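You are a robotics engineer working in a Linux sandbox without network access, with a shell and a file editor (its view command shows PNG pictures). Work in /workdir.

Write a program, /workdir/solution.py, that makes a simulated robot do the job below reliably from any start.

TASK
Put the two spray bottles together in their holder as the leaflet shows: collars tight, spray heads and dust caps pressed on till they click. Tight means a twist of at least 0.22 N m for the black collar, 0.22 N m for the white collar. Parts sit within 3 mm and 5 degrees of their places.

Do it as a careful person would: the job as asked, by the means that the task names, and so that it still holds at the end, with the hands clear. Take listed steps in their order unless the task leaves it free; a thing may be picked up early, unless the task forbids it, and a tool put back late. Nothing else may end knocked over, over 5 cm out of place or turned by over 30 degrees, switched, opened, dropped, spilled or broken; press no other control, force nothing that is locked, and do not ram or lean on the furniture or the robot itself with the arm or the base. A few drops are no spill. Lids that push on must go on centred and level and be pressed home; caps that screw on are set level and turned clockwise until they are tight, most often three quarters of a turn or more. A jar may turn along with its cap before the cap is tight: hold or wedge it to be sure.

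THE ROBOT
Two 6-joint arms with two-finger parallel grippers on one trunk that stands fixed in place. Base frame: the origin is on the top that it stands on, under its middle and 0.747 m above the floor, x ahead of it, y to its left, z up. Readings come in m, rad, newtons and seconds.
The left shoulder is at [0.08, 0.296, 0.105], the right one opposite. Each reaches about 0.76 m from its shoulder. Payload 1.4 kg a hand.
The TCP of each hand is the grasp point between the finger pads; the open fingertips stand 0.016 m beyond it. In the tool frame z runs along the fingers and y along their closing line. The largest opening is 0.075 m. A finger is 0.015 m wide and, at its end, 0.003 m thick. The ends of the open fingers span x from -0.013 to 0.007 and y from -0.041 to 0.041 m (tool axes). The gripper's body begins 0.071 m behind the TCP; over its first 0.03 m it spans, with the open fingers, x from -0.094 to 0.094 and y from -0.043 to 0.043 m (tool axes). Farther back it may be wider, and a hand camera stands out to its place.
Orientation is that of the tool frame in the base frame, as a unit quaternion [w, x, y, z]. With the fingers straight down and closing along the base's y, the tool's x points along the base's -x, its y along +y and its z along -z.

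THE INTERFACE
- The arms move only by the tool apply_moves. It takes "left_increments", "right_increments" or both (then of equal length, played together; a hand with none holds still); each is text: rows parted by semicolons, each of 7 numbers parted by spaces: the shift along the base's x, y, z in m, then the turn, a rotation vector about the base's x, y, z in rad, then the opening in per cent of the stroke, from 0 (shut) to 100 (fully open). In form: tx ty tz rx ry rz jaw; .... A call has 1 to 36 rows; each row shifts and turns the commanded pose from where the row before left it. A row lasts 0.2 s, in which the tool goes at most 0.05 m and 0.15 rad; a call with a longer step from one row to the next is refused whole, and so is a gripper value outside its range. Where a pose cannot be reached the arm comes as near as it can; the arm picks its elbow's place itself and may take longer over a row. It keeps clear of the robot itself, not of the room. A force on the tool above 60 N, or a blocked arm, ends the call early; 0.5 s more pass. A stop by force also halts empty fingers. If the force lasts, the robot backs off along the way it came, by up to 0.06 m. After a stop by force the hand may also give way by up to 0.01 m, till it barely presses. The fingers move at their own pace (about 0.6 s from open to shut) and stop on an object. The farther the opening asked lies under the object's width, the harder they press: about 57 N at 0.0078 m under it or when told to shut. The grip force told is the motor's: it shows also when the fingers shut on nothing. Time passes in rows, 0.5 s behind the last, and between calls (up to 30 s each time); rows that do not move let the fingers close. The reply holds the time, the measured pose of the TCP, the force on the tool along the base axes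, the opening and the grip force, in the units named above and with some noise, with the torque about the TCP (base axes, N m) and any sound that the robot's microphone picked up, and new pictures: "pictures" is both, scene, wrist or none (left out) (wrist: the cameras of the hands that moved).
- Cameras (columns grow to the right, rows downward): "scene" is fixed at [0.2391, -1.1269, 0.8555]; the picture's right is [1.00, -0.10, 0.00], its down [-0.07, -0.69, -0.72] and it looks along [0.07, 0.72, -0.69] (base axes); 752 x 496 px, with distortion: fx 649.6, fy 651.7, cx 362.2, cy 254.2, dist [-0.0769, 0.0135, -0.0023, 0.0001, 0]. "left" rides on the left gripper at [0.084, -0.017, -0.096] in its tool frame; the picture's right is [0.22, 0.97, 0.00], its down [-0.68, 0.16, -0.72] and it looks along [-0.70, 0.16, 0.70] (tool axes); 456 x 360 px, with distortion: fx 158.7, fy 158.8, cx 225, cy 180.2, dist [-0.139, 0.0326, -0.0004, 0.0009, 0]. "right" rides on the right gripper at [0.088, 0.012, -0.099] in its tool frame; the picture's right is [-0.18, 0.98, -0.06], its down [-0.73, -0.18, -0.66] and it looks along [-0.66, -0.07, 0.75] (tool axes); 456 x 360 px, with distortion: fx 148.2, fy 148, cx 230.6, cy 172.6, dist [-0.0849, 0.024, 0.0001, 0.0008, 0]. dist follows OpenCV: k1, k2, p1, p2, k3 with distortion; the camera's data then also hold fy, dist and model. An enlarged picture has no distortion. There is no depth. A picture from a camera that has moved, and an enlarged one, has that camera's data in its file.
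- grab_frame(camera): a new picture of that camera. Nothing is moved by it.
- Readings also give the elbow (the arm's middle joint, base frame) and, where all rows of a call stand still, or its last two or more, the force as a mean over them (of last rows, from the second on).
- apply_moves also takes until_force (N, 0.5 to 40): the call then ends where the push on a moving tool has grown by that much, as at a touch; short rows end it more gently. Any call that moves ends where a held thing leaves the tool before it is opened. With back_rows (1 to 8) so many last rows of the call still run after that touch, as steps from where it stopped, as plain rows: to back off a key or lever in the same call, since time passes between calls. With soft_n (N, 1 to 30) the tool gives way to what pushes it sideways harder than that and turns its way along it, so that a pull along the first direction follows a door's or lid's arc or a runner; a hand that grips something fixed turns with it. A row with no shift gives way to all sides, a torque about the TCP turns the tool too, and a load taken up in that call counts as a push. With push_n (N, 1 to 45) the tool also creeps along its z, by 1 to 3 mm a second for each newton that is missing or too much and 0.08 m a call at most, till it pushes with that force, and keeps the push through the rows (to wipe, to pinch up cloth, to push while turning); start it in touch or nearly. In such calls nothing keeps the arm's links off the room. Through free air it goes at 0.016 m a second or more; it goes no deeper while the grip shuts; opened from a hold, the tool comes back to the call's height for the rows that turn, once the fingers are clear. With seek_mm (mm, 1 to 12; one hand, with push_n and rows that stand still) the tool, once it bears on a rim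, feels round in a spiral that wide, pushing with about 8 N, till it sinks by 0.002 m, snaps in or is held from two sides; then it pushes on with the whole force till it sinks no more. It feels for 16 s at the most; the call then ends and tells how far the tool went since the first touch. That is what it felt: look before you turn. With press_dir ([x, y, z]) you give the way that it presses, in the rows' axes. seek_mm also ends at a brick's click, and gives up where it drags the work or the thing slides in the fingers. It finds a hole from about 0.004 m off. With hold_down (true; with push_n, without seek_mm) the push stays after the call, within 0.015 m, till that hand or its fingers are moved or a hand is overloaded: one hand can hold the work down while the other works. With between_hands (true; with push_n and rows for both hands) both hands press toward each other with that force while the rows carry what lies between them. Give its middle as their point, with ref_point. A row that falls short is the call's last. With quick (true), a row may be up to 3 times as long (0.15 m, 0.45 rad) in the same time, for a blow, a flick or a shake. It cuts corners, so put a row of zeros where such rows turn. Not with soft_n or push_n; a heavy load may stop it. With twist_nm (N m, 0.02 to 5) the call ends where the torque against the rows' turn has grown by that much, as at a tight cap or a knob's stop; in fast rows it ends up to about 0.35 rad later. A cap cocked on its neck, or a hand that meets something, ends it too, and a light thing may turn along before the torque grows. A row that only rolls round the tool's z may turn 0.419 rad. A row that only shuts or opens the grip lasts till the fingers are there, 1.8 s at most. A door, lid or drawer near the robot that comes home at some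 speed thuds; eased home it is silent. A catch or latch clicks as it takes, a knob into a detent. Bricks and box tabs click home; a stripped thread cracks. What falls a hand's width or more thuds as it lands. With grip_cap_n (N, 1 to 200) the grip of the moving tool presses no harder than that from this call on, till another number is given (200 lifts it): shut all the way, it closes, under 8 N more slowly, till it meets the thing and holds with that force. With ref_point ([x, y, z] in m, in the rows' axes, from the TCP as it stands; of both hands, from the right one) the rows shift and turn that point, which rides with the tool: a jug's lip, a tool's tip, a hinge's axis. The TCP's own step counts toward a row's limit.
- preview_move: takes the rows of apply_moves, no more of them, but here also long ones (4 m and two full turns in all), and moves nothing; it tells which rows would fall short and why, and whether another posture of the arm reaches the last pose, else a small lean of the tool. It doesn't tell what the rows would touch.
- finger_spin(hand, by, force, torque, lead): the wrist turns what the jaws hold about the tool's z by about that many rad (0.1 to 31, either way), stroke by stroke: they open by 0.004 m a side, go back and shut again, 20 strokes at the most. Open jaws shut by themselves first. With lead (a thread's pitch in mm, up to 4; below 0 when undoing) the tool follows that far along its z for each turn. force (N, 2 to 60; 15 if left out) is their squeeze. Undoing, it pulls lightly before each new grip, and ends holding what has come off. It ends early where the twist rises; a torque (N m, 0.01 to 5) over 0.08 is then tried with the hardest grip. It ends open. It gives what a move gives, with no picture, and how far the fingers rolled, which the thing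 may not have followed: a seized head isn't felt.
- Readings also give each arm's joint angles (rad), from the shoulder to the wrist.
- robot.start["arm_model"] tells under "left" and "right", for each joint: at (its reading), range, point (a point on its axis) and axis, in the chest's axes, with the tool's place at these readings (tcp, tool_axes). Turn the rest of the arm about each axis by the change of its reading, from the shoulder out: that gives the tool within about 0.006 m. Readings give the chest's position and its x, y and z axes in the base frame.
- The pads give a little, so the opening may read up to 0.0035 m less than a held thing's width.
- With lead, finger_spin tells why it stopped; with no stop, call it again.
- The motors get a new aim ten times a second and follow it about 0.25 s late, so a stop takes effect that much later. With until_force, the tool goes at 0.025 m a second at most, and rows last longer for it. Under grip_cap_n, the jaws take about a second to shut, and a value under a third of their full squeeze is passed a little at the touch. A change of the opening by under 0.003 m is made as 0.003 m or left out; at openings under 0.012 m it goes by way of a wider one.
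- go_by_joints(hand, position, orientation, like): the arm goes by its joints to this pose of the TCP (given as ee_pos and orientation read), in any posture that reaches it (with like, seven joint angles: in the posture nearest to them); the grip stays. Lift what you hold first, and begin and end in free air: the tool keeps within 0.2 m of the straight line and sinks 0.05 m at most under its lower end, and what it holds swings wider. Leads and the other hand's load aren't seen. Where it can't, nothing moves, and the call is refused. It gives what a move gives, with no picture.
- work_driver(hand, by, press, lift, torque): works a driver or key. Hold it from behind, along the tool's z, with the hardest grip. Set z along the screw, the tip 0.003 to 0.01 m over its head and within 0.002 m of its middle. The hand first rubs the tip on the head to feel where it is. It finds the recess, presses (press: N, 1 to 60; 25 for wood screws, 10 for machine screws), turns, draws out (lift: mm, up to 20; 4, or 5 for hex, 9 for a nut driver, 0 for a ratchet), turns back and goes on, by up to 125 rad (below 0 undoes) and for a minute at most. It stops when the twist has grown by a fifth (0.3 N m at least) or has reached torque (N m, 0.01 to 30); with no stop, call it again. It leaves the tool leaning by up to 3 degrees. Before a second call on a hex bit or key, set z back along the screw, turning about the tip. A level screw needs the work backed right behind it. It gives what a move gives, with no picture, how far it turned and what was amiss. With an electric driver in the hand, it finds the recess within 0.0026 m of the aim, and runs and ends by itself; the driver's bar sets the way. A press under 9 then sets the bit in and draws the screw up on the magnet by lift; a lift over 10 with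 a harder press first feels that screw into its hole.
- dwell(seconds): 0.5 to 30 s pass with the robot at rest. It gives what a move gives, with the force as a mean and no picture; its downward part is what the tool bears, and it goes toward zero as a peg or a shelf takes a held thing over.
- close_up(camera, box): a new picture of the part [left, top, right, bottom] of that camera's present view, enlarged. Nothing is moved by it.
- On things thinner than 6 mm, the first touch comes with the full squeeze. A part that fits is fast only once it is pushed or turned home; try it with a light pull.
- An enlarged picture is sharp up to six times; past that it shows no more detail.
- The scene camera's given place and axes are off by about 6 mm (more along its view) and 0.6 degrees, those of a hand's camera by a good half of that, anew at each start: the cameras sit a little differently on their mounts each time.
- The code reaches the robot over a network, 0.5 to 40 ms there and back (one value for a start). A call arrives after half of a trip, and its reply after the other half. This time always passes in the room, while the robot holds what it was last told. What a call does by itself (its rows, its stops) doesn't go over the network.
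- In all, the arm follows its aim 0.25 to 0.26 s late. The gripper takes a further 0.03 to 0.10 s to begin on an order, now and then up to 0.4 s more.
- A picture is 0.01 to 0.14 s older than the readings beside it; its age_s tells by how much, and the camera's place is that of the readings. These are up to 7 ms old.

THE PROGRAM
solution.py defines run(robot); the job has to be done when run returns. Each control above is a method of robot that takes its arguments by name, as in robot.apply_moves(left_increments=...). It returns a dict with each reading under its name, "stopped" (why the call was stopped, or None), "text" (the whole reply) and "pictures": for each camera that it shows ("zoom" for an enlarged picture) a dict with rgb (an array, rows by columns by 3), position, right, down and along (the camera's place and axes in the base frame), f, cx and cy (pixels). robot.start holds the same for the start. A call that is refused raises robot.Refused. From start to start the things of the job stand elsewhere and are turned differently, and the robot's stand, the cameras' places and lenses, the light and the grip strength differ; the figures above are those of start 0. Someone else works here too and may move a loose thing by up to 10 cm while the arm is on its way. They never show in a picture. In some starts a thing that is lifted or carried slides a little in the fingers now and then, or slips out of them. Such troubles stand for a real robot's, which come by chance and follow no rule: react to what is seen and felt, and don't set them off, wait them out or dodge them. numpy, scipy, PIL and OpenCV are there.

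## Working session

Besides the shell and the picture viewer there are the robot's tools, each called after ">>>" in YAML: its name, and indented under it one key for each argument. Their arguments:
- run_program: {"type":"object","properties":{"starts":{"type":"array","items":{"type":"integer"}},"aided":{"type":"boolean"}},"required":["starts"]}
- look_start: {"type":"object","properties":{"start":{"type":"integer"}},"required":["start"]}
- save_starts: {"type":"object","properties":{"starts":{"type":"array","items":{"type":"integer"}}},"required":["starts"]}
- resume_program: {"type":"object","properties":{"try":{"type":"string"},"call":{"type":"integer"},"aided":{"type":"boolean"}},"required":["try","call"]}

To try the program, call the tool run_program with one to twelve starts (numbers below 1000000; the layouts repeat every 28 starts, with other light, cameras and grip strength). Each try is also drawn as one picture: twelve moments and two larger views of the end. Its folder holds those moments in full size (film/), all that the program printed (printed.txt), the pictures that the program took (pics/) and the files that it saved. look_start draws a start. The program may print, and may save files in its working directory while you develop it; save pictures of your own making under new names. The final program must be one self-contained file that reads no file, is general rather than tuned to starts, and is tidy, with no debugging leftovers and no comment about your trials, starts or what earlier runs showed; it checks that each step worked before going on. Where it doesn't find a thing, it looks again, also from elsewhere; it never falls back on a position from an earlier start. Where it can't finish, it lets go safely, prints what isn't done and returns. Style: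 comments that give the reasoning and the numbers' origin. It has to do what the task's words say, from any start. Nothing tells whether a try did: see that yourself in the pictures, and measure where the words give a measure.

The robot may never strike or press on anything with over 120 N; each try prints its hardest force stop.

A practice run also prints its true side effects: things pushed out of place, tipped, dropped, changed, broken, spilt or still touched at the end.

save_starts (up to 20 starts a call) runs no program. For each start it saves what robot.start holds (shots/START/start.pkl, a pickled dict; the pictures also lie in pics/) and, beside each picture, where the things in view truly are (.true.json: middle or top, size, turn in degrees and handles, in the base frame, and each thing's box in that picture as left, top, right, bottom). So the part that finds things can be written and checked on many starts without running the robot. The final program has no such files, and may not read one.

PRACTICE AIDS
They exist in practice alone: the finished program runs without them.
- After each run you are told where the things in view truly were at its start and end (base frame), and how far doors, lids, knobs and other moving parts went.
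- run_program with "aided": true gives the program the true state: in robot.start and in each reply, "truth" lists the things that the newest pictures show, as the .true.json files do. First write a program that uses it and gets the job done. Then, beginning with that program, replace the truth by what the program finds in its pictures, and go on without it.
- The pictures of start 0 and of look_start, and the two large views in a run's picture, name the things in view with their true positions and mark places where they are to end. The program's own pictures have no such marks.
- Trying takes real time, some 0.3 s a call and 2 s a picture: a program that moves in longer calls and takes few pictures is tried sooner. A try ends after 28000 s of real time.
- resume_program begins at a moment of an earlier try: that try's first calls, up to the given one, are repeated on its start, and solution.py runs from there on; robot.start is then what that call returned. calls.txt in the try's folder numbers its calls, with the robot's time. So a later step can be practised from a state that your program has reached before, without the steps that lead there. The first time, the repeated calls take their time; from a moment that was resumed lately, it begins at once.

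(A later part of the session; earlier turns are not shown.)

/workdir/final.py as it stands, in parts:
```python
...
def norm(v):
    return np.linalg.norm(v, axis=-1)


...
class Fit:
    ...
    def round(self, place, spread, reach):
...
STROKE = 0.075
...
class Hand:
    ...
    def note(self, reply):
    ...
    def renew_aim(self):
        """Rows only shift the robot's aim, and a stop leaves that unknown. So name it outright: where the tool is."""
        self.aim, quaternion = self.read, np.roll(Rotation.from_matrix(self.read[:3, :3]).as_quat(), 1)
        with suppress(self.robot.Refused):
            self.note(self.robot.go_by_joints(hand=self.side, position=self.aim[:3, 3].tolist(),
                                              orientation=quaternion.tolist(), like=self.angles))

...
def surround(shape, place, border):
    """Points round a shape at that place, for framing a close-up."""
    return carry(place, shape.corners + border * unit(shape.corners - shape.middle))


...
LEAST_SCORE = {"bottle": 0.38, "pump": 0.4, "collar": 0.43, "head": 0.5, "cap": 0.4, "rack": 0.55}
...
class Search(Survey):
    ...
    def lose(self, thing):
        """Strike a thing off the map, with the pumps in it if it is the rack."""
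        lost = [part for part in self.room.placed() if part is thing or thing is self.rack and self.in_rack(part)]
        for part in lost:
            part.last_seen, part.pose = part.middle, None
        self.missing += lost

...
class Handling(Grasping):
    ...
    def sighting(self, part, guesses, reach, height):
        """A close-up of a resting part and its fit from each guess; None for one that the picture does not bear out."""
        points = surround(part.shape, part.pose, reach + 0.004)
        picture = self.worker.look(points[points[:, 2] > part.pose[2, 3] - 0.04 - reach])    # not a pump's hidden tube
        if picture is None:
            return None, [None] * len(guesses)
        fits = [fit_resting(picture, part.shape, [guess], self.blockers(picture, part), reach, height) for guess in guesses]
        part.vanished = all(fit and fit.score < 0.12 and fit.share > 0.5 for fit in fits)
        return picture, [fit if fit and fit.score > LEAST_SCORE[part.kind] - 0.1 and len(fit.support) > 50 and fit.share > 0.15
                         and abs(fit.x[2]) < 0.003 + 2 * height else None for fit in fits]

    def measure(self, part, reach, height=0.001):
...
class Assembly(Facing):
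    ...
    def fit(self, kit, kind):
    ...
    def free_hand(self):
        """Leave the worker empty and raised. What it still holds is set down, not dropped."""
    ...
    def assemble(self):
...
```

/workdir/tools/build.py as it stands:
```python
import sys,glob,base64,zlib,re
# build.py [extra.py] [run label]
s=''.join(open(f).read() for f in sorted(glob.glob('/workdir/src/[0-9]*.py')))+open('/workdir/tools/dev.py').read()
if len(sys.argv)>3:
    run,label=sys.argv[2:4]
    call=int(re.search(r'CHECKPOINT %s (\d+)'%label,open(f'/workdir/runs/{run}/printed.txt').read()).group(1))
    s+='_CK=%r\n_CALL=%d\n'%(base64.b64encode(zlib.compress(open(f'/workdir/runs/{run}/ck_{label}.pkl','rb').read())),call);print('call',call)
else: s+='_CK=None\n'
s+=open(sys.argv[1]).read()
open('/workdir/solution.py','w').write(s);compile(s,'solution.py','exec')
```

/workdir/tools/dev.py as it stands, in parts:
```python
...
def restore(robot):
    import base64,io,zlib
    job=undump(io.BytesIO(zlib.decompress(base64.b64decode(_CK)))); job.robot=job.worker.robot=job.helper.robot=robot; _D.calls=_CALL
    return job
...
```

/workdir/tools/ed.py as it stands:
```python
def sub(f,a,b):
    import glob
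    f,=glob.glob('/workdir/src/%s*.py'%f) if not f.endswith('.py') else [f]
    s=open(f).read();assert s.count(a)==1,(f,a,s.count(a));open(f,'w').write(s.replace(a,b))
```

```bash
cd /workdir && sed -n '/CHECKPOINT cap1/,$p' runs/050_start248407/printed.txt | cut -c1-190 | head -90
```

```text
CHECKPOINT cap1_907 907 real 1364
#909 see clear cap [f172 s0.80 sh1.00] [-0.15 -0.61 -1.1   1.71] [f173 s0.59 sh1.00] [-0.15 -0.85 -0.15  1.06] [ 143.66 -308.21   12.48]
#911 see clear cap [f174 s0.92 sh0.87] [-0.34  0.4  -0.06  2.33] [f175 s0.79 sh0.88] [-0.44  0.48 -0.58  4.2 ] [ 143.32 -307.85   12.42]
#911 lead 0.350
#911 plan clear cap right goal 13 tilt 0 w 0.034 costs [1.46 0.28 1.5  2.53] play 0.009
#913 see clear cap [f176 s0.87 sh1.00] [ 0.05  0.2   0.73 -1.19] [ 143.37 -307.63   13.15]
#915 see clear cap [f177 s0.88 sh1.00] [ 0.1   0.1  -0.29 -0.55] [ 143.47 -307.52   12.86]
#923 held clear cap [f178 s0.80 sh0.71] [-1.8  -1.05 -1.17 -1.57  3.27 -2.99] w 31.200
#927 held clear cap [f179 s0.65 sh0.70] [-0.16 -0.03  0.29  0.4   2.99  0.2 ] w 31.200
#933 lower 9.600 [-0.03 -0.82 -1.82 -1.61  3.47 -5.67] [ 1.  -0.4 -0.6]
#934 lower 7.680 [ 0.37 -0.67 -1.82  1.2   0.25 -5.17] [-0.8 -0.2  1. ]
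#935 lower 6.144 [ 0.03 -0.19 -2.07  1.21  0.27 -5.43] [ 0.6  0.1 -0.2]
#936 lower 4.644 [-0.13  0.4  -1.59  0.03  2.83 -3.92] [ 0.5 -0.5 -0.1]
#937 lower 3.144 [ 0.27  0.85 -0.94  6.93  0.24  1.99] [-0.9 -0.3 -0.1]
#938 lower 1.644 [ 0.35 -0.53 -0.66 -0.53 -3.17 -0.91] [0.  0.4 0.6]
#939 lower 0.144 [ 0.23  0.39 -0.99 -0.55 -3.16 -0.91] [0.  0.4 0.4]
#940 lower -1.356 [-0.22 -0.08 -1.09 -1.84 -0.52  0.85] [0.5 1.2 1.5]
#946 see clear cap [f180 s0.64 sh1.00] [-2.15 -0.02  0.38 -0.65] [f181 s0.46 sh1.00] [-1.65  0.53  0.93 -1.72] [223.18  23.54  12.82]
#948 see clear cap [f182 s0.50 sh1.00] [ 1.19  0.14 -0.33  0.55] [f183 s0.38 sh1.00] [  0.7   -0.41  -2.7  -20.55] [224.36  23.69  12.49]
#948 lead 0.302
#948 plan clear cap right goal 1 tilt -45 w 0.025 costs [0.27 0.73 0.39 0.  ] play 0.012
#951 see clear cap [f184 s0.54 sh1.00] [-1.64 -0.03 -0.38  1.4 ] [222.71  23.67  12.11]
#953 see clear cap [f185 s0.52 sh1.00] [ 0.64  0.06 -0.06 -2.84] [223.38  23.7   12.05]
#960 held clear cap [f186 s0.37 sh0.86] [ -0.72  -0.79   2.31   0.47 -14.42   0.84] w 22.000
#963 held clear cap [f187 s0.39 sh0.86] [ 0.06  0.01 -0.16  0.6   5.26  0.59] w 22.000
#964 see blue bottle [f188 s0.43 sh0.21] [ 0.44  0.    0.04 -0.12] [ 253.49 -306.97    9.  ]
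#965 pinpoint [f189 s0.49 sh0.15] [-0.76  0.1   0.03]
#968 lower 26.400 [ 1.35 -2.03 -0.06 -1.76 -2.42 -5.72] [-1.2  0.5 -0.3]
#969 lower 21.120 [ 0.19 -0.41  0.16 -1.82 -2.49 -5.74] [ 0.7 -0.6  0.2]
#970 lower 16.896 [ 0.45 -0.45 -0.17  0.65 -1.61 -6.7 ] [ 0.2 -0.6  0.9]
#971 lower 13.517 [-0.11  0.11  1.11  0.29 -2.42  0.04] [-0.4  0.6  0.6]
#972 lower 10.813 [-0.73  0.85  1.1  -1.15 -0.99  1.89] [0.3 0.4 0.6]
#973 lower 8.651 [-0.56  0.54  1.43 -1.15 -0.98  2.02] [ 0.4 -0.5 -0.2]
#974 lower 6.921 [-0.08 -0.29  2.01 -3.58 -1.87  2.96] [ 1.1 -0.5  1. ]
#975 lower 5.421 [ 0.41 -0.42  1.21 -1.08 -0.99  1.86] [-0.3 -0.6 -0.7]
#976 lower 3.921 [-0.3   0.46  0.8   0.43  2.31  0.46] [ 0.6 -0.1  1.2]
#977 lower 2.421 [-0.19  0.76 -0.68  0.44  2.27  0.44] [ 0.9 -0.1  1.4]
#978 lower 0.921 [-0.27 -0.09 -1.99 -3.82 11.31  2.63] [ 0.4 -0.4  1.8]
#979 lower -0.579 [-0.27 -0.22 -3.34 -7.65 10.54 -3.85] [-0.2 -0.5  1.9]
#980 held clear cap [f190 s0.63 sh0.94] [ 1.63  0.59 -2.   -0.35 12.96 -0.26] w 23.600
#980 LEFT clear cap 2.763 [ 0.89 -0.16  5.43] [0. 0. 0.] False
#982 pinpoint [f191 s0.37 sh0.18] [-0.5   1.45  0.07]
#989 lower 7.546 [-1.28  0.4  -1.94  3.8  -3.04  2.04] [-0.4 -1.4  0.9]
#990 lower 6.037 [-0.31 -0.34 -2.72  4.71 -2.85 -3.04] [ 0.2 -1.3  0.8]
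#991 lower 4.537 [ 0.07 -0.9  -2.41  5.94 -1.63 -5.76] [-0.1 -0.1  0.4]
#992 lower 3.037 [-0.51  0.19 -2.68 -1.48 -1.29 -0.72] [0.3 0.2 0.3]
#993 lower 1.537 [-0.31  0.19 -4.08  0.08  2.   -2.15] [ 0.5 -0.1  2.2]
#994 lower 0.037 [-0.39 -0.13 -5.57 -3.67  4.54 -0.74] [-0.3 -0.4  0.3]
#995 lower -1.463 [-0.78 -0.96 -6.98 -9.76 11.01  2.29] [ 0.  -0.8  2.1]
#996 held clear cap [f192 s0.62 sh0.94] [ 0.04  0.03 -0.02 -0.88  2.06 -0.88] w 23.600
#996 LEFT clear cap 5.521 [0.65 0.08 5.65] [-0.46 -1.    0.  ] False
#998 pinpoint [f193 s0.44 sh0.15] [-0.78  0.96  0.05]
#1005 lower 7.721 [-0.14 -0.13 -1.22  0.04 -1.8  -1.64] [ 0.4 -0.2  0.9]
#1006 lower 6.177 [ 0.35  0.27 -1.94  2.58 -0.98 -3.72] [ 0.1 -0.1  0.3]
#1007 lower 4.677 [ 0.05  0.51 -1.74  0.8  -1.61 -1.99] [ 0.1 -0.3  0.7]
#1008 lower 3.177 [-0.56  1.05 -2.45  2.32  1.69 -3.62] [-0.1  0.6  1.6]
#1009 lower 1.677 [-0.84 -0.85 -3.97 -7.83 14.55  1.44] [-0.5 -0.5  0.9]
#1010 lower 0.177 [ -1.32  -0.23  -5.39 -12.44  10.26  10.94] [-0.3  1.3  1.8]
#1011 held clear cap [f194 s0.66 sh0.95] [-0.01 -0.01 -0.02  0.8  -1.29  0.79] w 23.600
#1011 LEFT clear cap 5.571 [1.97 1.4  5.67] [0.46 1.   0.  ] False
#1013 pinpoint [f195 s0.46 sh0.28] [-1.23  0.19  0.07]
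#1020 lower 7.738 [-0.78  0.58 -0.75  8.24  1.76  3.07] [-0.4 -1.5  0.4]
#1021 lower 6.190 [-0.12 -0.32 -0.54  1.07 -3.69  1.33] [-0.3  1.4  0. ]
#1022 lower 4.690 [ 0.77 -0.76 -1.11  1.19 -3.71  0.54] [ 0.2 -0.3  0.5]
#1023 lower 3.190 [-0.31  0.1  -2.34  1.92  1.32  1.94] [-0.4  0.8  1.3]
#1024 lower 1.690 [-0.32 -0.2  -3.83 -0.35  2.39 -0.62] [ 0.4 -0.3  1.4]
#1025 lower 0.190 [-1.01 -0.45 -5.23 -5.93  9.77 -0.65] [-0.1  0.3  1.1]
#1026 held clear cap [f196 s0.67 sh0.94] [-0.01  0.02 -0.01 -0.96 -1.68 -0.97] w 23.600
#1026 LEFT clear cap 5.415 [2.12 2.4  5.49] [0.91 2.   0.  ] False
#1028 pinpoint [f197 s0.52 sh0.21] [ 0.09  0.44 -0.02]
#1035 lower 7.592 [-0.26 -0.33 -0.15  5.1  -3.66  4.45] [0.3 0.  0.4]
#1036 lower 6.074 [ 0.2  -1.27  0.46  5.93 -1.89 -4.58] [-0.9 -0.2  0. ]
#1037 lower 4.574 [ 0.21 -0.81 -1.   -0.76 -3.28 -1.67] [ 0.5 -0.4  1.4]
#1038 lower 3.074 [ 0.02 -0.52 -2.39 -1.41 -1.58 -1.45] [-0.1 -0.3  2.6]
#1039 lower 1.574 [-1.06  0.08 -4.03 -2.01  4.95  0.53] [-0.4  0.2  1. ]
#1040 held clear cap [f198 s0.66 sh0.94] [-0.    0.01  0.02 -0.73  0.81 -0.73] w 23.600
#1040 LEFT clear cap 5.603 [0.21 0.33 5.62] [-1.    0.46  0.  ] False
#1042 pinpoint [f199 s0.56 sh0.19] [-1.02 -0.76  0.03]
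#1049 lower 7.696 [-0.44  1.39 -1.32  1.13 -3.99  4.33] [ 0.4 -0.1  0.6]
#1050 lower 6.157 [-0.06  0.85 -1.26  1.15 -3.98  4.21] [-0.4 -0.5  0.2]
#1051 lower 4.657 [ 0.81 -0.28 -0.88  4.57 -2.64  6.19] [-0.1  0.1  0.4]
#1052 lower 3.157 [-0.18  0.01 -2.47 -1.07  1.92  4.28] [-0.4 -0.1  0.6]
#1053 lower 1.657 [-0.78 -0.35 -3.85 -4.07  6.24 -2.91] [-0.7  0.1  2.1]
#1054 lower 0.157 [-0.69 -0.56 -5.37 -1.28  9.24 -3.3 ] [-0.7 -0.4  0.7]
#1055 held clear cap [f200 s0.66 sh0.94] [ 0.01  0.   -0.   -0.15  0.22 -0.15] w 23.600
#1055 LEFT clear cap 5.529 [1.9  0.05 5.59] [ 1.   -0.46  0.  ] False
#1057 pinpoint [f201 s0.53 sh0.18] [ 0.41 -0.55 -0.07]
#1064 lower 7.673 [-0.51  0.21 -1.35  3.31 -2.45 -1.37] [ 0.2 -0.7 -1.4]
#1065 lower 6.139 [-0.04 -0.15 -1.76  3.57  2.26 -4.19] [1.2 0.2 1. ]
#1066 lower 4.639 [-0.06 -0.13 -1.16  4.3   2.51 -5.15] [-0.4 -0.1  0.3]
```

```bash
cd /workdir && sed -n '/#1066/,$p' runs/050_start248407/printed.txt | grep -v lower | cut -c1-170 | head -50; sed -n '/    def insert/,/    def press_home/p' src/86_seating.py; grep -n "TROUBLE" -B1 runs/050_start248407/printed.txt | cut -c1-160
```

```text
#1070 held clear cap [f202 s0.63 sh0.95] [ 0.01 -0.03  0.02  1.54  2.02  1.55] w 23.600
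#1070 LEFT clear cap 5.303 [-0.02 -1.13  5.38] [-0.91 -2.    0.  ] False
#1072 pinpoint [f203 s0.46 sh0.10] [-0.5   0.23 -0.01]
#1086 held clear cap [f204 s0.67 sh0.94] [-0.02  0.02 -0.01 -0.86 -2.43 -0.86] w 23.600
#1086 LEFT clear cap 5.362 [ 0.81 -0.09  5.45] [0. 0. 0.] False
#1088 pinpoint [f205 s0.49 sh0.14] [-0.96  0.12  0.04]
#1097 held clear cap [f206 s0.67 sh0.94] [-0.02 -0.    0.    0.06 -0.81  0.06] w 23.600
#1097 LEFT clear cap 5.455 [2.45 3.53 5.5 ] [1.37 3.   0.  ] False
#1099 pinpoint [f207 s0.47 sh0.22] [-0.49  0.97  0.02]
#1111 held clear cap [f208 s0.66 sh0.94] [ 0.05  0.   -0.02  0.08  2.46  0.08] w 23.600
#1111 LEFT clear cap 5.222 [-0.24 -1.81  5.37] [-1.37 -3.    0.  ] False
#1113 pinpoint [f209 s0.39 sh0.10] [-0.61  0.   -0.  ]
#1126 held clear cap [f210 s0.67 sh0.94] [ 0.01  0.   -0.01 -0.35  0.08 -0.35] w 23.600
#1126 LEFT clear cap 5.308 [-0.91 -0.38  5.39] [-1.64 -0.94  0.  ] False
#1128 pinpoint [f211 s0.32 sh0.09] [-0.36  1.18  0.03]
#1137 held clear cap [f212 s0.65 sh0.94] [-0.04 -0.01  0.    0.31 -2.48  0.31] w 23.600
#1137 LEFT clear cap 5.319 [2.79 1.74 5.4 ] [1.64 0.94 0.  ] False
#1139 pinpoint [f213 s0.47 sh0.10] [1.69 4.02 0.1 ]
#1150 held clear cap [f214 s0.62 sh0.94] [0.02 0.   0.01 0.08 2.2  0.08] w 23.600
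#1150 LEFT clear cap 5.362 [ 1.29 -1.43  5.44] [ 0.36 -1.86  0.  ] False
#1152 pinpoint [f215 s0.74 sh0.06] [1.5  2.45 0.07]
#1165 held clear cap [f216 s0.67 sh0.94] [-0.01  0.   -0.01 -0.36 -1.43 -0.36] w 23.600
#1165 LEFT clear cap 5.734 [0.9  2.1  5.84] [-0.36  1.86  0.  ] False
clear cap: the clear cap does not go in
#1166 TROUBLE TRUE [0.251, -0.303, 0.126] z[0.109, 0.143] yaw -155 tilt 1 
#1170 held clear cap [f217 s0.59 sh0.94] [-0.02  0.01  0.05 -0.35  2.01 -0.35] w 23.600
CHECKPOINT cap1_1170 1170 real 1667
#1173 held clear cap [f218 s0.60 sh0.94] [ 0.04 -0.03  0.18  1.86  1.95  1.86] w 23.600
#1174 see blue bottle [f219 s0.61 sh0.18] [-0.34  0.58  0.1  -0.32] [ 253.15 -306.39    9.1 ]
#1175 pinpoint [f220 s0.57 sh0.09] [-0.06 -0.06 -0.  ]
#1194 held clear cap [f221 s0.65 sh0.94] [-0.    0.   -0.02 -0.04 -1.57 -0.04] w 23.600
#1194 LEFT clear cap 0.883 [ 0.52 -0.94  0.96] [0. 0. 0.] False
#1197 pressing 0.931 right [-0.02 -0.34  2.01  1.23  1.62  0.15] [ 0.25 -0.04 -0.97]
#1199 see blue bottle [f222 s0.47 sh0.48] [ 0.5  -0.03  0.32 -0.44] [ 253.64 -306.42    9.42]
#1212 touch 1.803
#1213 press 6 [-0.2   0.   -0.5  -0.02 -0.24 -0.14] [-1.3 -0.3  6.3]
#1214 press 9 [-0.29 -0.08 -0.7  -1.93 -0.12 -0.42] [1.2 0.6 9.3]
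#1215 press 12 [-0.29 -0.04 -0.9  -1.65 -0.15 -1.64] [-1.2  0.6 13.3]
#1216    >> apply_moves heard: snap
#1216 press 15 [-1.15  0.43 -2.36  3.07  9.66 -0.44] [-0.6  0.2 13.6]
CHECKPOINT label0_1219 1219 real 1730
#1221 see amber bottle [f223 s0.48 sh0.82] [ 1.61 -0.88  0.39  1.04] [ 222.39 -250.99    8.38]
#1221 LABEL amber bottle False miss 166.8 true 92.9 view off 13 elev 47 TRUE [0.219, -0.25, 0.049] z[0.004, 0.094] yaw -153 tilt 0
#1221 turning 166.789 steps 17 cost 0.414 0.087
#1223 see amber bottle [f224 s0.52 sh0.82] [-0.31 -0.31 -0.09  1.78] [ 222.08 -251.29    8.29]
#1225 see amber bottle [f225 s0.53 sh0.82] [ 0.47 -0.08  0.11  1.66] [ 222.54 -251.38    8.4 ]
#1233 held amber bottle [f226 s0.43 sh0.63] [-0.93 -0.14  1.9  -9.44 45.46  1.88] w 26.800
CHECKPOINT label0_1237 1237 real 1754
#1239 see amber bottle [f227 s0.43 sh0.81] [-0.5   0.29  0.07  1.16] [ 220.28 -249.83    8.06]
#1239 LABEL amber bottle True miss -73.2 true -73.1 view off -12 elev 50 TRUE [0.217, -0.25, 0.049] z[0.004, 0.094] yaw 13 tilt 0
    def insert(self, kit):
        """Take the held part down onto its seat. Where it lands on a rim, it is lifted and tried a little aside."""
        arm, part = self.worker, self.held
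        height = lift = HOLDS[part.kind].lift
        # A bottle may go in leaning, for its socket has play and it rights itself.
        place = self.bring([self.seat(kit, part.kind)], lift, 0.06 * (part.kind == "bottle"), fasten=True)
        place[:3, 3], arm.clicked = self.take_aim(kit), False
        if part.kind == "pump":    # once its tube is in, the neck is seen from much nearer
            height = 0.026 + arm.descend(shifted(place, UP * 0.026) @ inverse(self.grip), lift - 0.026)
            place[:3, 3] = self.take_aim(kit)
        along = unit((place[:3, 3] - (arm.tool @ arm.calibration.mount)[:3, 3]) * [1, 1, 0])
        for number, aside in enumerate(PECKS @ [along, np.cross(UP, along)]):
            if part.kind in ("head", "cap"):
                place[:3, 3] = self.seat(kit, part.kind)[:3, 3] + self.pinpoint(kit)
            far = 3 if height > 0.05 else 1    # the end of a pump's tube swings wider
            left = arm.descend(shifted(place, far * aside) @ inverse(self.grip), height)
            self.landing = arm.tool if part.kind in ("collar", "head") and left < 0.009 else None
            if part.kind != "pump" or left > 0.01:    # too little shows of a pump in its bottle
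                self.measure_held()
            trace("LEFT", part.name, left * 1e3, (self.held_pose - place)[:3, 3] * 1e3, aside * 1e3, arm.clicked)
            left = self.held_pose[2, 3] - place[2, 3]
            if arm.clicked or left < GONE_IN[part.kind] * (1 + number / 20):
                self.landing = arm.tool
                if part.kind != "head" or arm.clicked or self.push_head(kit):
                    return place
            height = left + 0.004
            arm.pursue(shifted(arm.tool, UP * (place[2, 3] + height - self.held_pose[2, 3])))
        raise Trouble(f"the {part.name} does not go in")

    def pressing_pose(self, part, top):
        """The arm, and its tool pose, that can best push down on the top of a part with the shut fingertips."""
        tilts = np.arange(5, 70, 5) * DEG
        turns = (SPINS[:, None, :3, :3] @ about(1, -tilts) @ FINGERS_DOWN).reshape(-1, 3, 3)
        tools = pose(turns, top) @ upright(-PRESSING_POINT)
        choices = []
        for arm in self.room.arms:
            q, loaded = arm.calibration.joints(tools), arm.bearing_down(tools, HARDEST_PRESS, PRESSING_POINT)
            # The less of the push the soft wrist has to bear, the truer it is. Strength counts more with each try.
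            cost = self.awkwardness(arm, part, tools, 0, 0.008, 0.5, 0.02) + 3 * norm(loaded - q) + (arm is not self.worker)
            cost = np.nan_to_num(cost + self.presses[part] * arm.weakness(tools, PRESSING_POINT) / 30, nan=np.inf, posinf=np.inf)
            choices.append((cost.min(), arm, tools[cost.argmin()]))
        cost, arm, T = min(choices, key=lambda choice: choice[0])
        trace("pressing", cost, arm.side, arm.calibration.joints(T), T[:3, 2])
        if not np.isfinite(cost):
            raise Trouble(f"neither arm can press on the {part.name}")
        return arm, T

    def press_with_tips(self, kit, part):
        arm, T = self.pressing_pose(part, carry(self.seat(kit, part.kind), UP * part.shape.top))
        self.employ(arm)
        arm.asked_opening, arm.clicked = 0.0, False
        arm.travel(arm.calibration.joints(drawn_back(arm, T, 0.02)))
        before = self.seat(kit, part.kind)
        self.measure(kit["bottle"], 0.005)
        # A cap that has withstood two presses is probably cocked, so further ones go round its top.
        aside = 0.004 * heading(2.1 * self.presses[part]) * (part.kind == "cap" and self.presses[part] > 2)
        lean = arm.best_lean(T, PRESSING_POINT)
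        aside -= lean * part.shape.top * heading(arm.joints[0])    # so that the push points at the middle of the seat
        T = shifted(T, (self.seat(kit, part.kind) - before)[:3, 3] + aside)
        # Feel for it first: a push into thin air would be a lunge. What it covers stands 6 mm lower.
        height = arm.descend(shifted(T, -UP * 0.004), 0.012)
        trace("touch", height * 1e3 - 4)
        felt = height > 0.0015 and arm.press(PRESSING_POINT, lean)
        arm.pursue(drawn_back(arm, T, 0.02))
        if not (felt or arm.clicked or self.is_seated(kit, part.kind)):
            raise Trouble(f"the {part.name} has not stayed on")

    def press_home(self, kit, part):
722-clear cap: the clear cap does not go in
723:#1166 TROUBLE TRUE [0.251, -0.303, 0.126] z[0.109, 0.143] yaw -155 tilt 1 
```

```bash
cd /workdir && sed -n '/^class Hand/,/    def follow/p' src/60_hand.py; grep -n "def lose" -A12 src/*.py | cut -d- -f3-
```

```text
class Hand:
    def __init__(self, robot, side):
        self.robot, self.side = robot, side
        model = robot.start["arm_model"][side]
        self.links = Links(model)
        self.q, self.lag = self.links.from_readings(model["at"]), 0.0
        self.aim = self.links.tool(self.q)    # the commanded pose, in the readings' terms
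        self.whole = Picture(robot.start["pictures"][side])
        self.calibration = Calibration(self.links, inverse(self.aim) @ self.whole.told)
        self.bias, self.clicked = np.zeros(6), False
        self.note(robot.start)
        self.asked_opening = min(self.opening, STROKE)

    def note(self, reply):
        w, x, y, z = reply[self.side + "_orientation"]
        self.read = pose(Rotation.from_quat([x, y, z, w]).as_matrix(), reply[self.side + "_ee_pos"])
        self.angles = [float(angle) for angle in reply[self.side + "_joint angles"]]
        coarse, fine = self.links.from_readings(self.angles), self.links.joints(self.read)
        self.turn_to(fine if np.abs(fine - coarse).max() < 0.03 else coarse)
        self.opening = reply[self.side + "_width"]
        self.force = np.array(reply.get(self.side + "_mean force", reply[self.side + "_wrist_force"]))
        self.torque = np.array(reply[self.side + "_torque"]) @ self.read[:3, :3]    # in the tool's axes
        self.clicked |= bool(re.search(r"heard.*(snap|click)", reply.get("text", "")))
        return reply

    def turn_to(self, q):
        play = max(self.calibration.value["play"][0], 1e-4)
        self.lag, self.q = float(np.clip(self.lag - (q[0] - self.q[0]) / play, -1, 1)), q

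    @property
    def tool(self):
        return self.calibration.tool(self.q, self.lag)

    @property
    def joints(self):
        return self.q + self.calibration.error(self.q, self.lag)

    def rows(self, steps):
        jaw = 100 * self.asked_opening / STROKE
        return {self.side + "_increments": "; ".join(" ".join(f"{v:.6f}" for v in (*step, jaw)) for step in steps)}

    def play(self, steps, **options):
        """Run rows of steps, in as many calls as it takes; ends at the first call that is stopped."""
        for first in range(0, len(steps), MOST_ROWS):
            part = steps[first:first + MOST_ROWS]
            reply = self.note(self.robot.apply_moves(**self.rows(part), **options))
            for step in part:
                self.aim = nudged(self.aim, step)
            if reply["stopped"] or "out of reach" in reply["text"]:
                self.renew_aim()
                return {**reply, "stopped": reply["stopped"] or "a row fell short"}
        return reply

    def renew_aim(self):
        """Rows only shift the robot's aim, and a stop leaves that unknown. So name it outright: where the tool is."""
        self.aim, quaternion = self.read, np.roll(Rotation.from_matrix(self.read[:3, :3]).as_quat(), 1)
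        trace("renew")
        with suppress(self.robot.Refused):
            self.note(self.robot.go_by_joints(hand=self.side, position=self.aim[:3, 3].tolist(),
                                              orientation=quaternion.tolist(), like=self.angles))

    def steps_through(self, true_joints):
        aims = np.concatenate([[self.aim], self.links.tool(self.calibration.reading(true_joints))])
        steps = []
        for step in between(aims[:-1], aims[1:]):
            pieces = math.ceil(max(norm(step[:3]) / 0.048, norm(step[3:]) / 0.145, 1e-6))
            steps += [step / pieces] * pieces
        return steps

    def follow(self, true_joints):
src/82_search.py:55:    def lose(self, thing):
        """Strike a thing off the map, with the pumps in it if it is the rack."""
        lost = [part for part in self.room.placed() if part is thing or thing is self.rack and self.in_rack(part)]
        for part in lost:
            part.last_seen, part.pose = part.middle, None
        self.missing += lost

    def kit_of(self, part):
        return next(kit for kit in self.kits if part in kit.values())

    def in_rack(self, part):
        return part.kind == "pump" and self.rack.pose is not None and norm(part.middle - self.rack.middle) < 0.045
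```

```bash
cd /workdir && cat > exp/footcase.py <<'EOF'
@guarded
def run(robot):
    S=restore(robot)
    for a in S.room.arms:
        a.note(robot.start);a.asked_opening=min(a.opening,STROKE);a.renew_aim()
    S.lose(S.kits[1]['cap']);S.tries[S.kits[1]['cap']]=1
    S.done|={k['label'] for k in S.kits}
    S.assemble();S.free_hand();print(sorted(p.name for p in S.done))
EOF
python tools/build.py exp/footcase.py 050_start248407 cap1_907
```

```text
call 907
```

>>> resume_program:
  try: "049_start248407"
  call: 965
  aided: true

```text
start 248407: the program ran to its end; ended at 1483 s after 155 calls; force stops 0; side effects: none; picture: runs/051_start248407/film.png
truly, at the start (base frame, m): amber glass bottle middle [0.313, -0.251, 0.041], turned 149.0 degrees; black spray pump middle [0.405, -0.395, 0.056], turned 62.0 degrees; blue glass bottle middle [0.071, -0.143, 0.041], turned -124.0 degrees; white spray pump middle [0.458, -0.418, 0.056], turned -49.0 degrees; black collar middle [0.397, -0.217, 0.006], turned -106.0 degrees; black spray head middle [0.254, -0.464, 0.003], turned 118.0 degrees; grey dust cap middle [0.157, -0.415, 0.009], turned 100.0 degrees; white collar middle [0.337, -0.629, 0.006], turned 11.0 degrees; white spray head middle [0.288, -0.098, 0.003], turned 56.0 degrees; clear dust cap middle [0.158, -0.308, 0.009], turned -2.0 degrees; pump rack middle [0.431, -0.407, 0.04], turned -24.0 degrees; leaflet middle [0.489, -0.122, 0.132], turned -58.0 degrees
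truly, at the end (base frame, m): amber glass bottle middle [0.219, -0.25, 0.049], turned -142.0 degrees; blue glass bottle middle [0.25, -0.307, 0.049], turned -156.0 degrees; white spray pump middle [0.251, -0.307, 0.066], turned 81.0 degrees; black collar middle [0.219, -0.25, 0.095], turned -34.0 degrees; grey dust cap middle [0.219, -0.25, 0.116], turned 97.0 degrees; white collar middle [0.25, -0.307, 0.095], turned 61.0 degrees; white spray head middle [0.251, -0.307, 0.12], turned 127.0 degrees; clear dust cap middle [0.25, -0.307, 0.116], turned -14.0 degrees; pump rack middle [0.431, -0.406, 0.04], turned -24.0 degrees; leaflet middle [0.489, -0.122, 0.132], turned -58.0 degrees
```

```bash
cd /workdir && grep -v "lower\|press " runs/051_start248407/printed.txt | cut -c1-190 | head -70
```

```text
#907 renew
#908 renew
CHECKPOINT cap1_909 909 real 1075
#915 is clear cap [f2 s0.77 sh1.00]
#915 found clear cap [ 130.   -268.19   13.85] [ 0.77 -0.63  0.  ] TRUE [0.126, -0.268, 0.009] z[-0.006, 0.024] yaw -129 tilt 90
#915 scan 0 []
#917 see clear cap [f3 s0.71 sh1.00] [-0.59 -0.36 -1.2   0.49] [f4 s0.66 sh1.00] [-0.52 -0.27 -0.07 -0.13] [ 116.42 -257.92   12.65]
#919 see clear cap [f5 s0.70 sh1.00] [ 0.25  0.04  0.2  -1.68] [f6 s0.61 sh1.00] [-0.18  0.3  -0.46 -1.12] [ 116.7  -257.86   12.85]
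#919 lead 0.127
#919 draw right 0.601 [ 0.35  0.    3.1   0.6   2.16 -1.61 -1.38  0.04]
#920    >> apply_moves right hand out of reach, approached as far as the arm can: row 17 (row 17: the arm would meet the robot's body; short by 0.008 m and 0.07 rad)
#920 renew
clear cap: the arm was stopped on its way (a row fell short)
#921 TROUBLE TRUE [0.126, -0.268, 0.009] z[-0.006, 0.024] yaw -129 tilt 90 
#923 see amber bottle [f7 s0.46 sh0.82] [1.22 0.29 0.28 0.05] [ 222.   -249.82    8.27]
#924 see blue bottle [f8 s0.49 sh0.26] [ 0.13  0.08  0.24 -0.12] [ 253.52 -306.64    8.23]
CHECKPOINT cap1_924 924 real 1107
#926 see clear cap [f9 s0.80 sh1.00] [ 0.26 -0.03  0.36  1.26] [f10 s0.70 sh1.00] [0.28 0.05 1.39 1.18] [ 116.94 -257.91   13.22]
#928 see clear cap [f11 s0.68 sh1.00] [-0.82  0.25 -0.62  0.47] [f12 s0.61 sh1.00] [-1.26  0.52 -1.28  1.41] [ 116.12 -257.66   12.59]
#928 lead 0.172
#928 draw left 0.462 [-0.85  0.    2.07  0.6   2.1   0.45 -1.36  0.04]
#930    >> apply_moves left hand out of reach, approached as far as the arm can: row 17 (row 17: the arm would meet the robot's body; short by 0.003 m and 0.0 rad)
#930 renew
clear cap: the arm was stopped on its way (a row fell short)
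#931 TROUBLE TRUE [0.126, -0.268, 0.009] z[-0.006, 0.024] yaw -129 tilt 90 
#933 see amber bottle [f13 s0.51 sh0.81] [ 2.3  -2.81  0.63  1.03] [ 223.08 -252.92    8.63]
#934 see blue bottle [f14 s0.66 sh0.14] [ 32.65 -34.74  -0.17   0.25] [ 286.04 -341.47    7.82]
#936 see blue bottle [f15 s0.48 sh0.70] [-3.58 -1.61  1.15 -0.52] [ 249.81 -308.33    9.15]
CHECKPOINT cap1_936 936 real 1132
#939 see clear cap [f16 s0.80 sh1.00] [0.74 0.11 0.82 0.74] [f17 s0.65 sh1.00] [0.75 0.2  1.77 1.17] [ 116.85 -257.56   13.41]
#941 see clear cap [f18 s0.70 sh1.00] [-0.53 -0.46 -0.4  -5.44] [f19 s0.59 sh1.00] [-0.93 -0.19 -1.08 -5.18] [ 116.38 -257.95   13.01]
#941 lead 0.266
#941 draw right 7.847 [ 0.34  0.    3.06  0.6   2.13 -1.6  -1.3   0.03]
#941 draw left 0.455 [-1.55  0.    1.89  0.6   1.73 -0.16 -1.4   0.04]
#944 see clear cap [f20 s0.61 sh0.90] [ 0.15  0.57 -0.55  3.09] [ 116.5  -257.42   12.46]
#961 is clear cap [f22 s0.77 sh0.99]
#961 found clear cap [ 118.97 -307.02   13.86] [ 0.72 -0.69  0.  ] TRUE [0.115, -0.307, 0.008] z[-0.009, 0.026] yaw -133 tilt 90
#961 scan 0 []
#963 see clear cap [f23 s0.85 sh0.91] [-0.59 -0.81 -1.09 -1.63] [f24 s0.54 sh0.92] [-1.13 -0.58 -0.57 -4.27] [ 106.24 -296.24   12.78]
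#965 see clear cap [f25 s0.90 sh0.98] [-0.52  0.24  0.06  0.83] [f26 s0.83 sh0.95] [-0.66  0.24 -0.23  1.25] [ 105.71 -296.01   12.84]
#965 lead 0.378
#965 plan clear cap right goal 1 tilt 60 w 0.025 costs [1.25 0.62 0.67 0.  ] play 0.006
#967 see clear cap [f27 s0.79 sh0.87] [ 0.06 -0.02 -0.47  0.2 ] [ 105.77 -296.04   12.37]
#970 see clear cap [f28 s0.82 sh0.94] [ 0.13  0.21 -0.17  0.95] [ 105.89 -295.84   12.2 ]
#978 held clear cap [f29 s0.57 sh0.59] [  0.27  -0.76  -0.34   1.48 -10.51  -2.36] w 23.200
#981 held clear cap [f30 s0.38 sh0.60] [  -2.96   -0.07    3.07   -1.61 -197.59    2.11] w 22.400
#982 see blue bottle [f31 s0.25 sh0.75] [ 5.66  2.12 -0.84  0.31] [ 255.47 -306.21    8.31]
#983 pinpoint [f32 s0.37 sh1.00] [ 1.3  -0.17 -0.57]
#989 held clear cap [f33 s0.37 sh0.62] [  1.61   0.56  -2.94  -6.23 185.43   6.6 ] w 24.000
#989 LEFT clear cap 29.849 [-2.06 -3.52 30.17] [0. 0. 0.] False
#991 pinpoint [f34 s0.42 sh1.00] [2.66 0.36 0.22]
#1007 held clear cap [f35 s0.52 sh0.44] [  -7.04   -0.18   -5.55   -9.59 -311.64   11.48] w 24.000
#1007 LEFT clear cap 4.327 [ 3.79  2.69 14.75] [-0.99 -0.48  0.  ] False
#1009 pinpoint [f36 s0.38 sh1.00] [ 0.27  0.94 -1.64]
#1014 held clear cap [f37 s0.50 sh0.56] [  8.44  -0.07   3.03   7.13 325.26  -8.42] w 24.000
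#1014 LEFT clear cap 17.321 [-2.07 -3.29  9.13] [0.99 0.48 0.  ] False
#1016 pinpoint [f38 s0.27 sh1.00] [-0.89 -0.63  0.37]
#1032 held clear cap [f39 s0.49 sh0.63] [ -0.31   0.06   0.13   2.85 -17.38  -4.75] w 24.000
#1032 LEFT clear cap -0.022 [2.76 1.83 0.26] [1.98 0.97 0.  ] False
#1035 pressing 0.938 right [-0.03 -0.35  2.02  1.24  1.61  0.14] [ 0.25 -0.04 -0.97]
#1037 see blue bottle [f40 s0.49 sh0.45] [ 2.35  1.48 -0.09  0.35] [ 252.16 -306.85    9.06]
#1047 touch 2.065
#1056    >> apply_moves heard: snap
#1060 see amber bottle [f41 s0.55 sh0.83] [ 1.91 -0.21  0.72 -0.67] [ 222.69 -250.32    8.71]
#1061 see blue bottle [f42 s0.49 sh0.43] [-0.08 -0.31  0.81 -0.21] [ 253.31 -307.04    8.8 ]
['amber bottle', 'amber label', 'black collar', 'black head', 'black pump', 'blue bottle', 'blue label', 'clear cap', 'grey cap', 'white collar', 'white head', 'white pump']
real 1347 cpu 76 MB 200
                                                                                                                                                                                              
```

```bash
cd /workdir && sed -n '/    def seat/,/    def is_seated/p' src/86_seating.py; grep -n "^LEAST_SCORE" -A2 src/*.py; python - <<'EOF'
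import glob,re,numpy as np
n=0;out=[]
for f in sorted(glob.glob('runs/04[1-8]_*/printed.txt'))+glob.glob('runs/05*/printed.txt'):
    for l in open(f):
        m=re.match(r'#(\d+) see (\w+ \w+) \[f\d+ s([\d.]+) sh([\d.]+)\] \[([^\]]+)\]',l)
        if m:
            n+=1;x=np.array(m.group(5).split(),float);d=np.hypot(*x[:2])
            if d>11 and float(m.group(3))>0.25 and float(m.group(4))>0.1: out.append((round(d),f.split('/')[1],m.group(1),m.group(2),m.group(3),m.group(4)))
print(n,len(out))
for o in sorted(out)[::-1][:40]: print(*o)
EOF
```

```text
    def seat(self, kit, kind):
        return upright(kit.socket if kind == "bottle" else kit["bottle"].pose[:3, 3] + UP * self.rise(kit, kind))

    def is_seated(self, kit, kind):
src/82_search.py:13:LEAST_SCORE = {"bottle": 0.38, "pump": 0.4, "collar": 0.43, "head": 0.5, "cap": 0.4, "rack": 0.55}
src/82_search.py-14-
src/82_search.py-15-
3029 9
48 051_start248407 934 blue bottle 0.66 0.14
19 048_start398 531 blue bottle 0.31 0.27
16 048_start413 173 amber bottle 0.27 0.29
15 048_start400 174 blue bottle 0.53 1.00
13 048_start410 223 blue bottle 0.57 1.00
12 048_start416 1142 clear cap 0.51 1.00
12 046_start383 994 clear cap 0.82 1.00
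11 048_start410 866 grey cap 0.36 0.65
11 041_start271 849 clear cap 0.35 0.62
```

```bash
cd /workdir && grep -A7 -B4 "^#531 see" runs/048_start398/printed.txt | cut -c1-170; grep -A4 -B3 "^#173 see" runs/048_start413/printed.txt | cut -c1-170; grep -B2 -A1 "^#174 see" runs/048_start400/printed.txt | cut -c1-170;  grep -B2 -A2 "^#866 see" runs/048_start410/printed.txt | cut -c1-170; grep -n "measure(\|sighting(" src/*.py | cut -c1-150
```

```text
#525 lower -2.640 [-0.31 -0.18 -0.79  1.39 -5.7  -0.63] [0.8 0.3 1.9]
#526 held white collar [f98 s0.47 sh0.72] [ 0.05 -0.04 -0.09 -1.33 37.35  0.12] w 27.000
#526 LEFT white collar -1.846 [ 0.69  0.68 -1.78] [0.83 0.72 0.  ] False
#526 thread 13
#531 see blue bottle [f99 s0.31 sh0.27] [  7.97 -17.32  -0.49   0.29] [f100 s0.48 sh0.52] [ 0.51 -0.01 -1.16  0.18] [389.59 267.38   8.37]
#531 caught True
#532 held white collar [f101 s0.50 sh0.82] [ -0.01   0.04   0.07   0.96 -32.21  -0.1 ] w 26.700
#532 present [1.21 1.23] [ 0.29  0.05  0.22  1.6   1.42 -0.46]
#534 held out [0.28 0.05 0.22] 1.426 [1.22]
#535 held blue bottle [f102 s0.59 sh0.88] [  0.15  -0.01  -0.37   2.69 -10.07  -0.24] w 26.700
#537 presented [f103 s0.65 sh1.00] [ 15.75   4.93  -5.77 -19.15  -1.98   3.84]
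#540 presented [f104 s0.70 sh1.00] [-0.51 -0.35 -0.05 -0.3   0.35 -2.67]
#171 found black head [ 209.05 -376.61    5.71] [0. 0. 1.] TRUE [0.222, -0.373, 0.007] z[-0.001, 0.014] yaw -104 tilt 0
#171 scan 5 []
CHECKPOINT bottle0_171 171 real 196
#173 see amber bottle [f34 s0.27 sh0.29] [15.1  -4.62  0.22 -0.1 ] [ 386.08 -186.51   -0.7 ]
#179 is amber bottle [f36 s0.50 sh1.00]
#179 found amber bottle [ 371.83 -181.4    40.54] [0. 0. 1.] TRUE [0.384, -0.179, 0.046] z[-0.001, 0.092] yaw -18 tilt 0
#179 scan 0 []
#181 see amber bottle [f37 s0.38 sh1.00] [-1.19 -0.85  6.02 -1.72] [ 370.64 -182.26    0.49]
#172 see amber bottle [f41 s0.56 sh0.77] [ 1.28 -1.05 -0.68 -0.83] [ 340.87 -337.15    7.32]
CHECKPOINT bottle1_172 172 real 243
#174 see blue bottle [f42 s0.53 sh1.00] [15.33 -0.47  0.43  1.73] [172.81  -1.24   0.43]
#174 lead 0.050
#859 press 18 [-0.25 -0.3  -6.16 -3.02 18.02  3.79] [ 0.4  0.1 13.1]
CHECKPOINT cap0_864 864 real 1264
#866 see grey cap [f148 s0.36 sh0.65] [ -6.4    9.13  -0.06 -11.56] [f149 s0.35 sh0.64] [ -5.88   9.13  -0.07 -10.11] [104.31 200.75  12.43]
#868 see grey cap [f150 s0.34 sh0.80] [ 9.27 -2.98 -0.41  4.8 ] [f151 s0.32 sh0.81] [ 9.24 -2.98 -0.02  1.18] [113.58 197.84  12.03]
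#868 lead 0.020
src/85_handling.py:19:    def sighting(self, part, guesses, reach, height):
src/85_handling.py:31:    def measure(self, part, reach, height=0.001):
src/85_handling.py:33:        _, (fit,) = self.sighting(part, [part.pose], reach, height)
src/85_handling.py:53:            picture, fits = self.sighting(part, guesses, 0.007 if self.sunk(part) else 0.014, 0.002)
src/85_handling.py:127:            if not self.measure(part, reach) and (part.vanished or distance and wary):
src/85_handling.py:231:        self.measure(part, 0.008)    # as this arm sees it from here, so that its errors cancel
src/86_seating.py:29:            if side is not None and not self.come_close(part, side) or self.measure(part, 0.005, 0.002):
src/86_seating.py:39:            seen[bottle] = self.measure(bottle, 0.005)
src/86_seating.py:44:        if part.kind == "collar" and pump.pose is not None and self.measure(pump, 0.004):
src/86_seating.py:65:        _, fits = self.sighting(bottle, [bottle.pose, shifted(bottle.pose, UP * lift)], 0.006, 0.002)
src/86_seating.py:138:        self.measure(kit["bottle"], 0.005)
src/89_facing.py:61:        picture, (fit,) = self.sighting(bottle, [bottle.pose], 0.005, 0.001)
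```

```bash
cd /workdir && python - <<'EOF'
exec(open('/workdir/tools/ed.py').read())
sub('85', '''        points = surround(part.shape, part.pose, reach + 0.004)
''', '''        def borne_out(fit):
            near = norm(fit.x[:2]) < 3 * reach and abs(fit.x[2]) < 0.003 + 2 * height
            return near and fit.score > LEAST_SCORE[part.kind] - 0.1 and len(fit.support) > 50 and fit.share > 0.15

        points = surround(part.shape, part.pose, reach + 0.004)
''')
sub('85', '''        return picture, [fit if fit and fit.score > LEAST_SCORE[part.kind] - 0.1 and len(fit.support) > 50 and fit.share > 0.15
                         and abs(fit.x[2]) < 0.003 + 2 * height else None for fit in fits]
''', '''        return picture, [fit if fit and borne_out(fit) else None for fit in fits]
''')
EOF
sed -n '/^def fit_resting/,/^def /p' src/*.py | head -24; cp -r src src_052 && python tools/final.py install && cp solution.py final_052.py && grep -n "trace" solution.py | head -3; sed -n '/    def best_draw/,/    def fetch/p' solution.py | tail -34
```

```text
def fit_resting(picture, shape, guesses, blockers, reach, height=0.002, count=3):
    """Fit a shape that rests like one of the guesses (table frame), give or take reach sideways and height upward."""
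    to_camera, fits = inverse(picture.eye), []
    for number, T in likely_places(picture, shape, to_camera @ np.array(guesses), blockers, reach, count):
        guess = guesses[number]
        middle = carry(guess, shape.middle)
        seen = carry(picture.eye @ T, shape.middle)
        ray = unit(seen - picture.eye[:3, 3])
        shift = seen - middle - (ray * (seen - middle)[2] / ray[2] if ray[2] < -0.3 else 0)

        def moved(x):
            return upright(middle + x[:3], x[3]) @ shifted(guess, -middle)

        widest = np.clip(np.ptp(picture.project(carry(T, shape.corners)), axis=0).max() / 14, 4, 14)
        fit = Fit([(picture, shape, blockers)], lambda x: [to_camera @ moved(x)], [0.03, 0.03, height, 0.3], [*shift, 0],
                  np.geomspace(widest, 2.5, 4))
        fit.pose = moved(fit.x)
        fits.append(fit)
    return best_fit(fits)


# ---------------------------------------------------------------------------------------------
# Calibration. The readings are some degrees off, far more than the parts' play allows, so the arm
# is measured against the holder, which is screwed down. "Table frame": the base frame, made level
unused ['_', 'run']
undefined []
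unused in edges {'eye'}
2842 lines, longest 164
            able = (room > part.shape.radius) & (np.min([arm.slack(q) for q in joints], 0) > 0.04)
            for number, q in enumerate(joints):
                gaps = arm.ball_gaps(q[able], 0.002, ignore=[self.worker] + [part] * (number > 1))    # the worker would make room first
                total[able] += 2 * norm(np.maximum(0.025 - gaps, 0)) + 10 * (gaps.min(-1) < 0.003) * (1 - 100 * gaps.min(-1))
            return np.where(able, total, np.inf)

        bearing = math.atan2(*(centre - arm.links.foot)[1::-1])
        best, costs = cheapest(cost, [bearing - 0.6, 0, 1.4, 0.6, 0.9, -2, -math.pi, 0.012],
                               [bearing + 0.6, 0, 3.1, 0.6, 2.2, 2, math.pi, 0.045], 3000, self.random)
        return costs[0], stations(best)[:, 0]

    def draw_out(self, part):
        """With the shut fingertips behind it, draw a part to where the fingers can get round it.

        Right at the worker's own foot only the helper may have the room, so every third try begins with that arm.
        """
        for arm in (self.worker, self.helper)[::1 if self.tries[part] % 3 else -1]:
            cost, way = self.best_draw(arm, part)
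            if cost < 5:
                break
        else:
            self.lose(part)    # it may be something else, after all
            raise Trouble(f"the fingers cannot get at the {part.name}")
        self.employ(arm)
        arm.asked_opening, planned_at = 0.002, part.middle
        arm.travel(arm.calibration.joints(way[0]))
        self.measure(part, 0.008)    # as this arm sees it from here, so that its errors cancel
        above, start, end, clear = shifted(way, part.middle - planned_at)
        arm.settle(above, 0.001)
        for T in (start, start, shifted(start, (end - start)[:3, 3] / 2), end, clear):
            arm.pursue(T, 0.03)
        self.lose(part)

    def fetch(self, part, seat):
```

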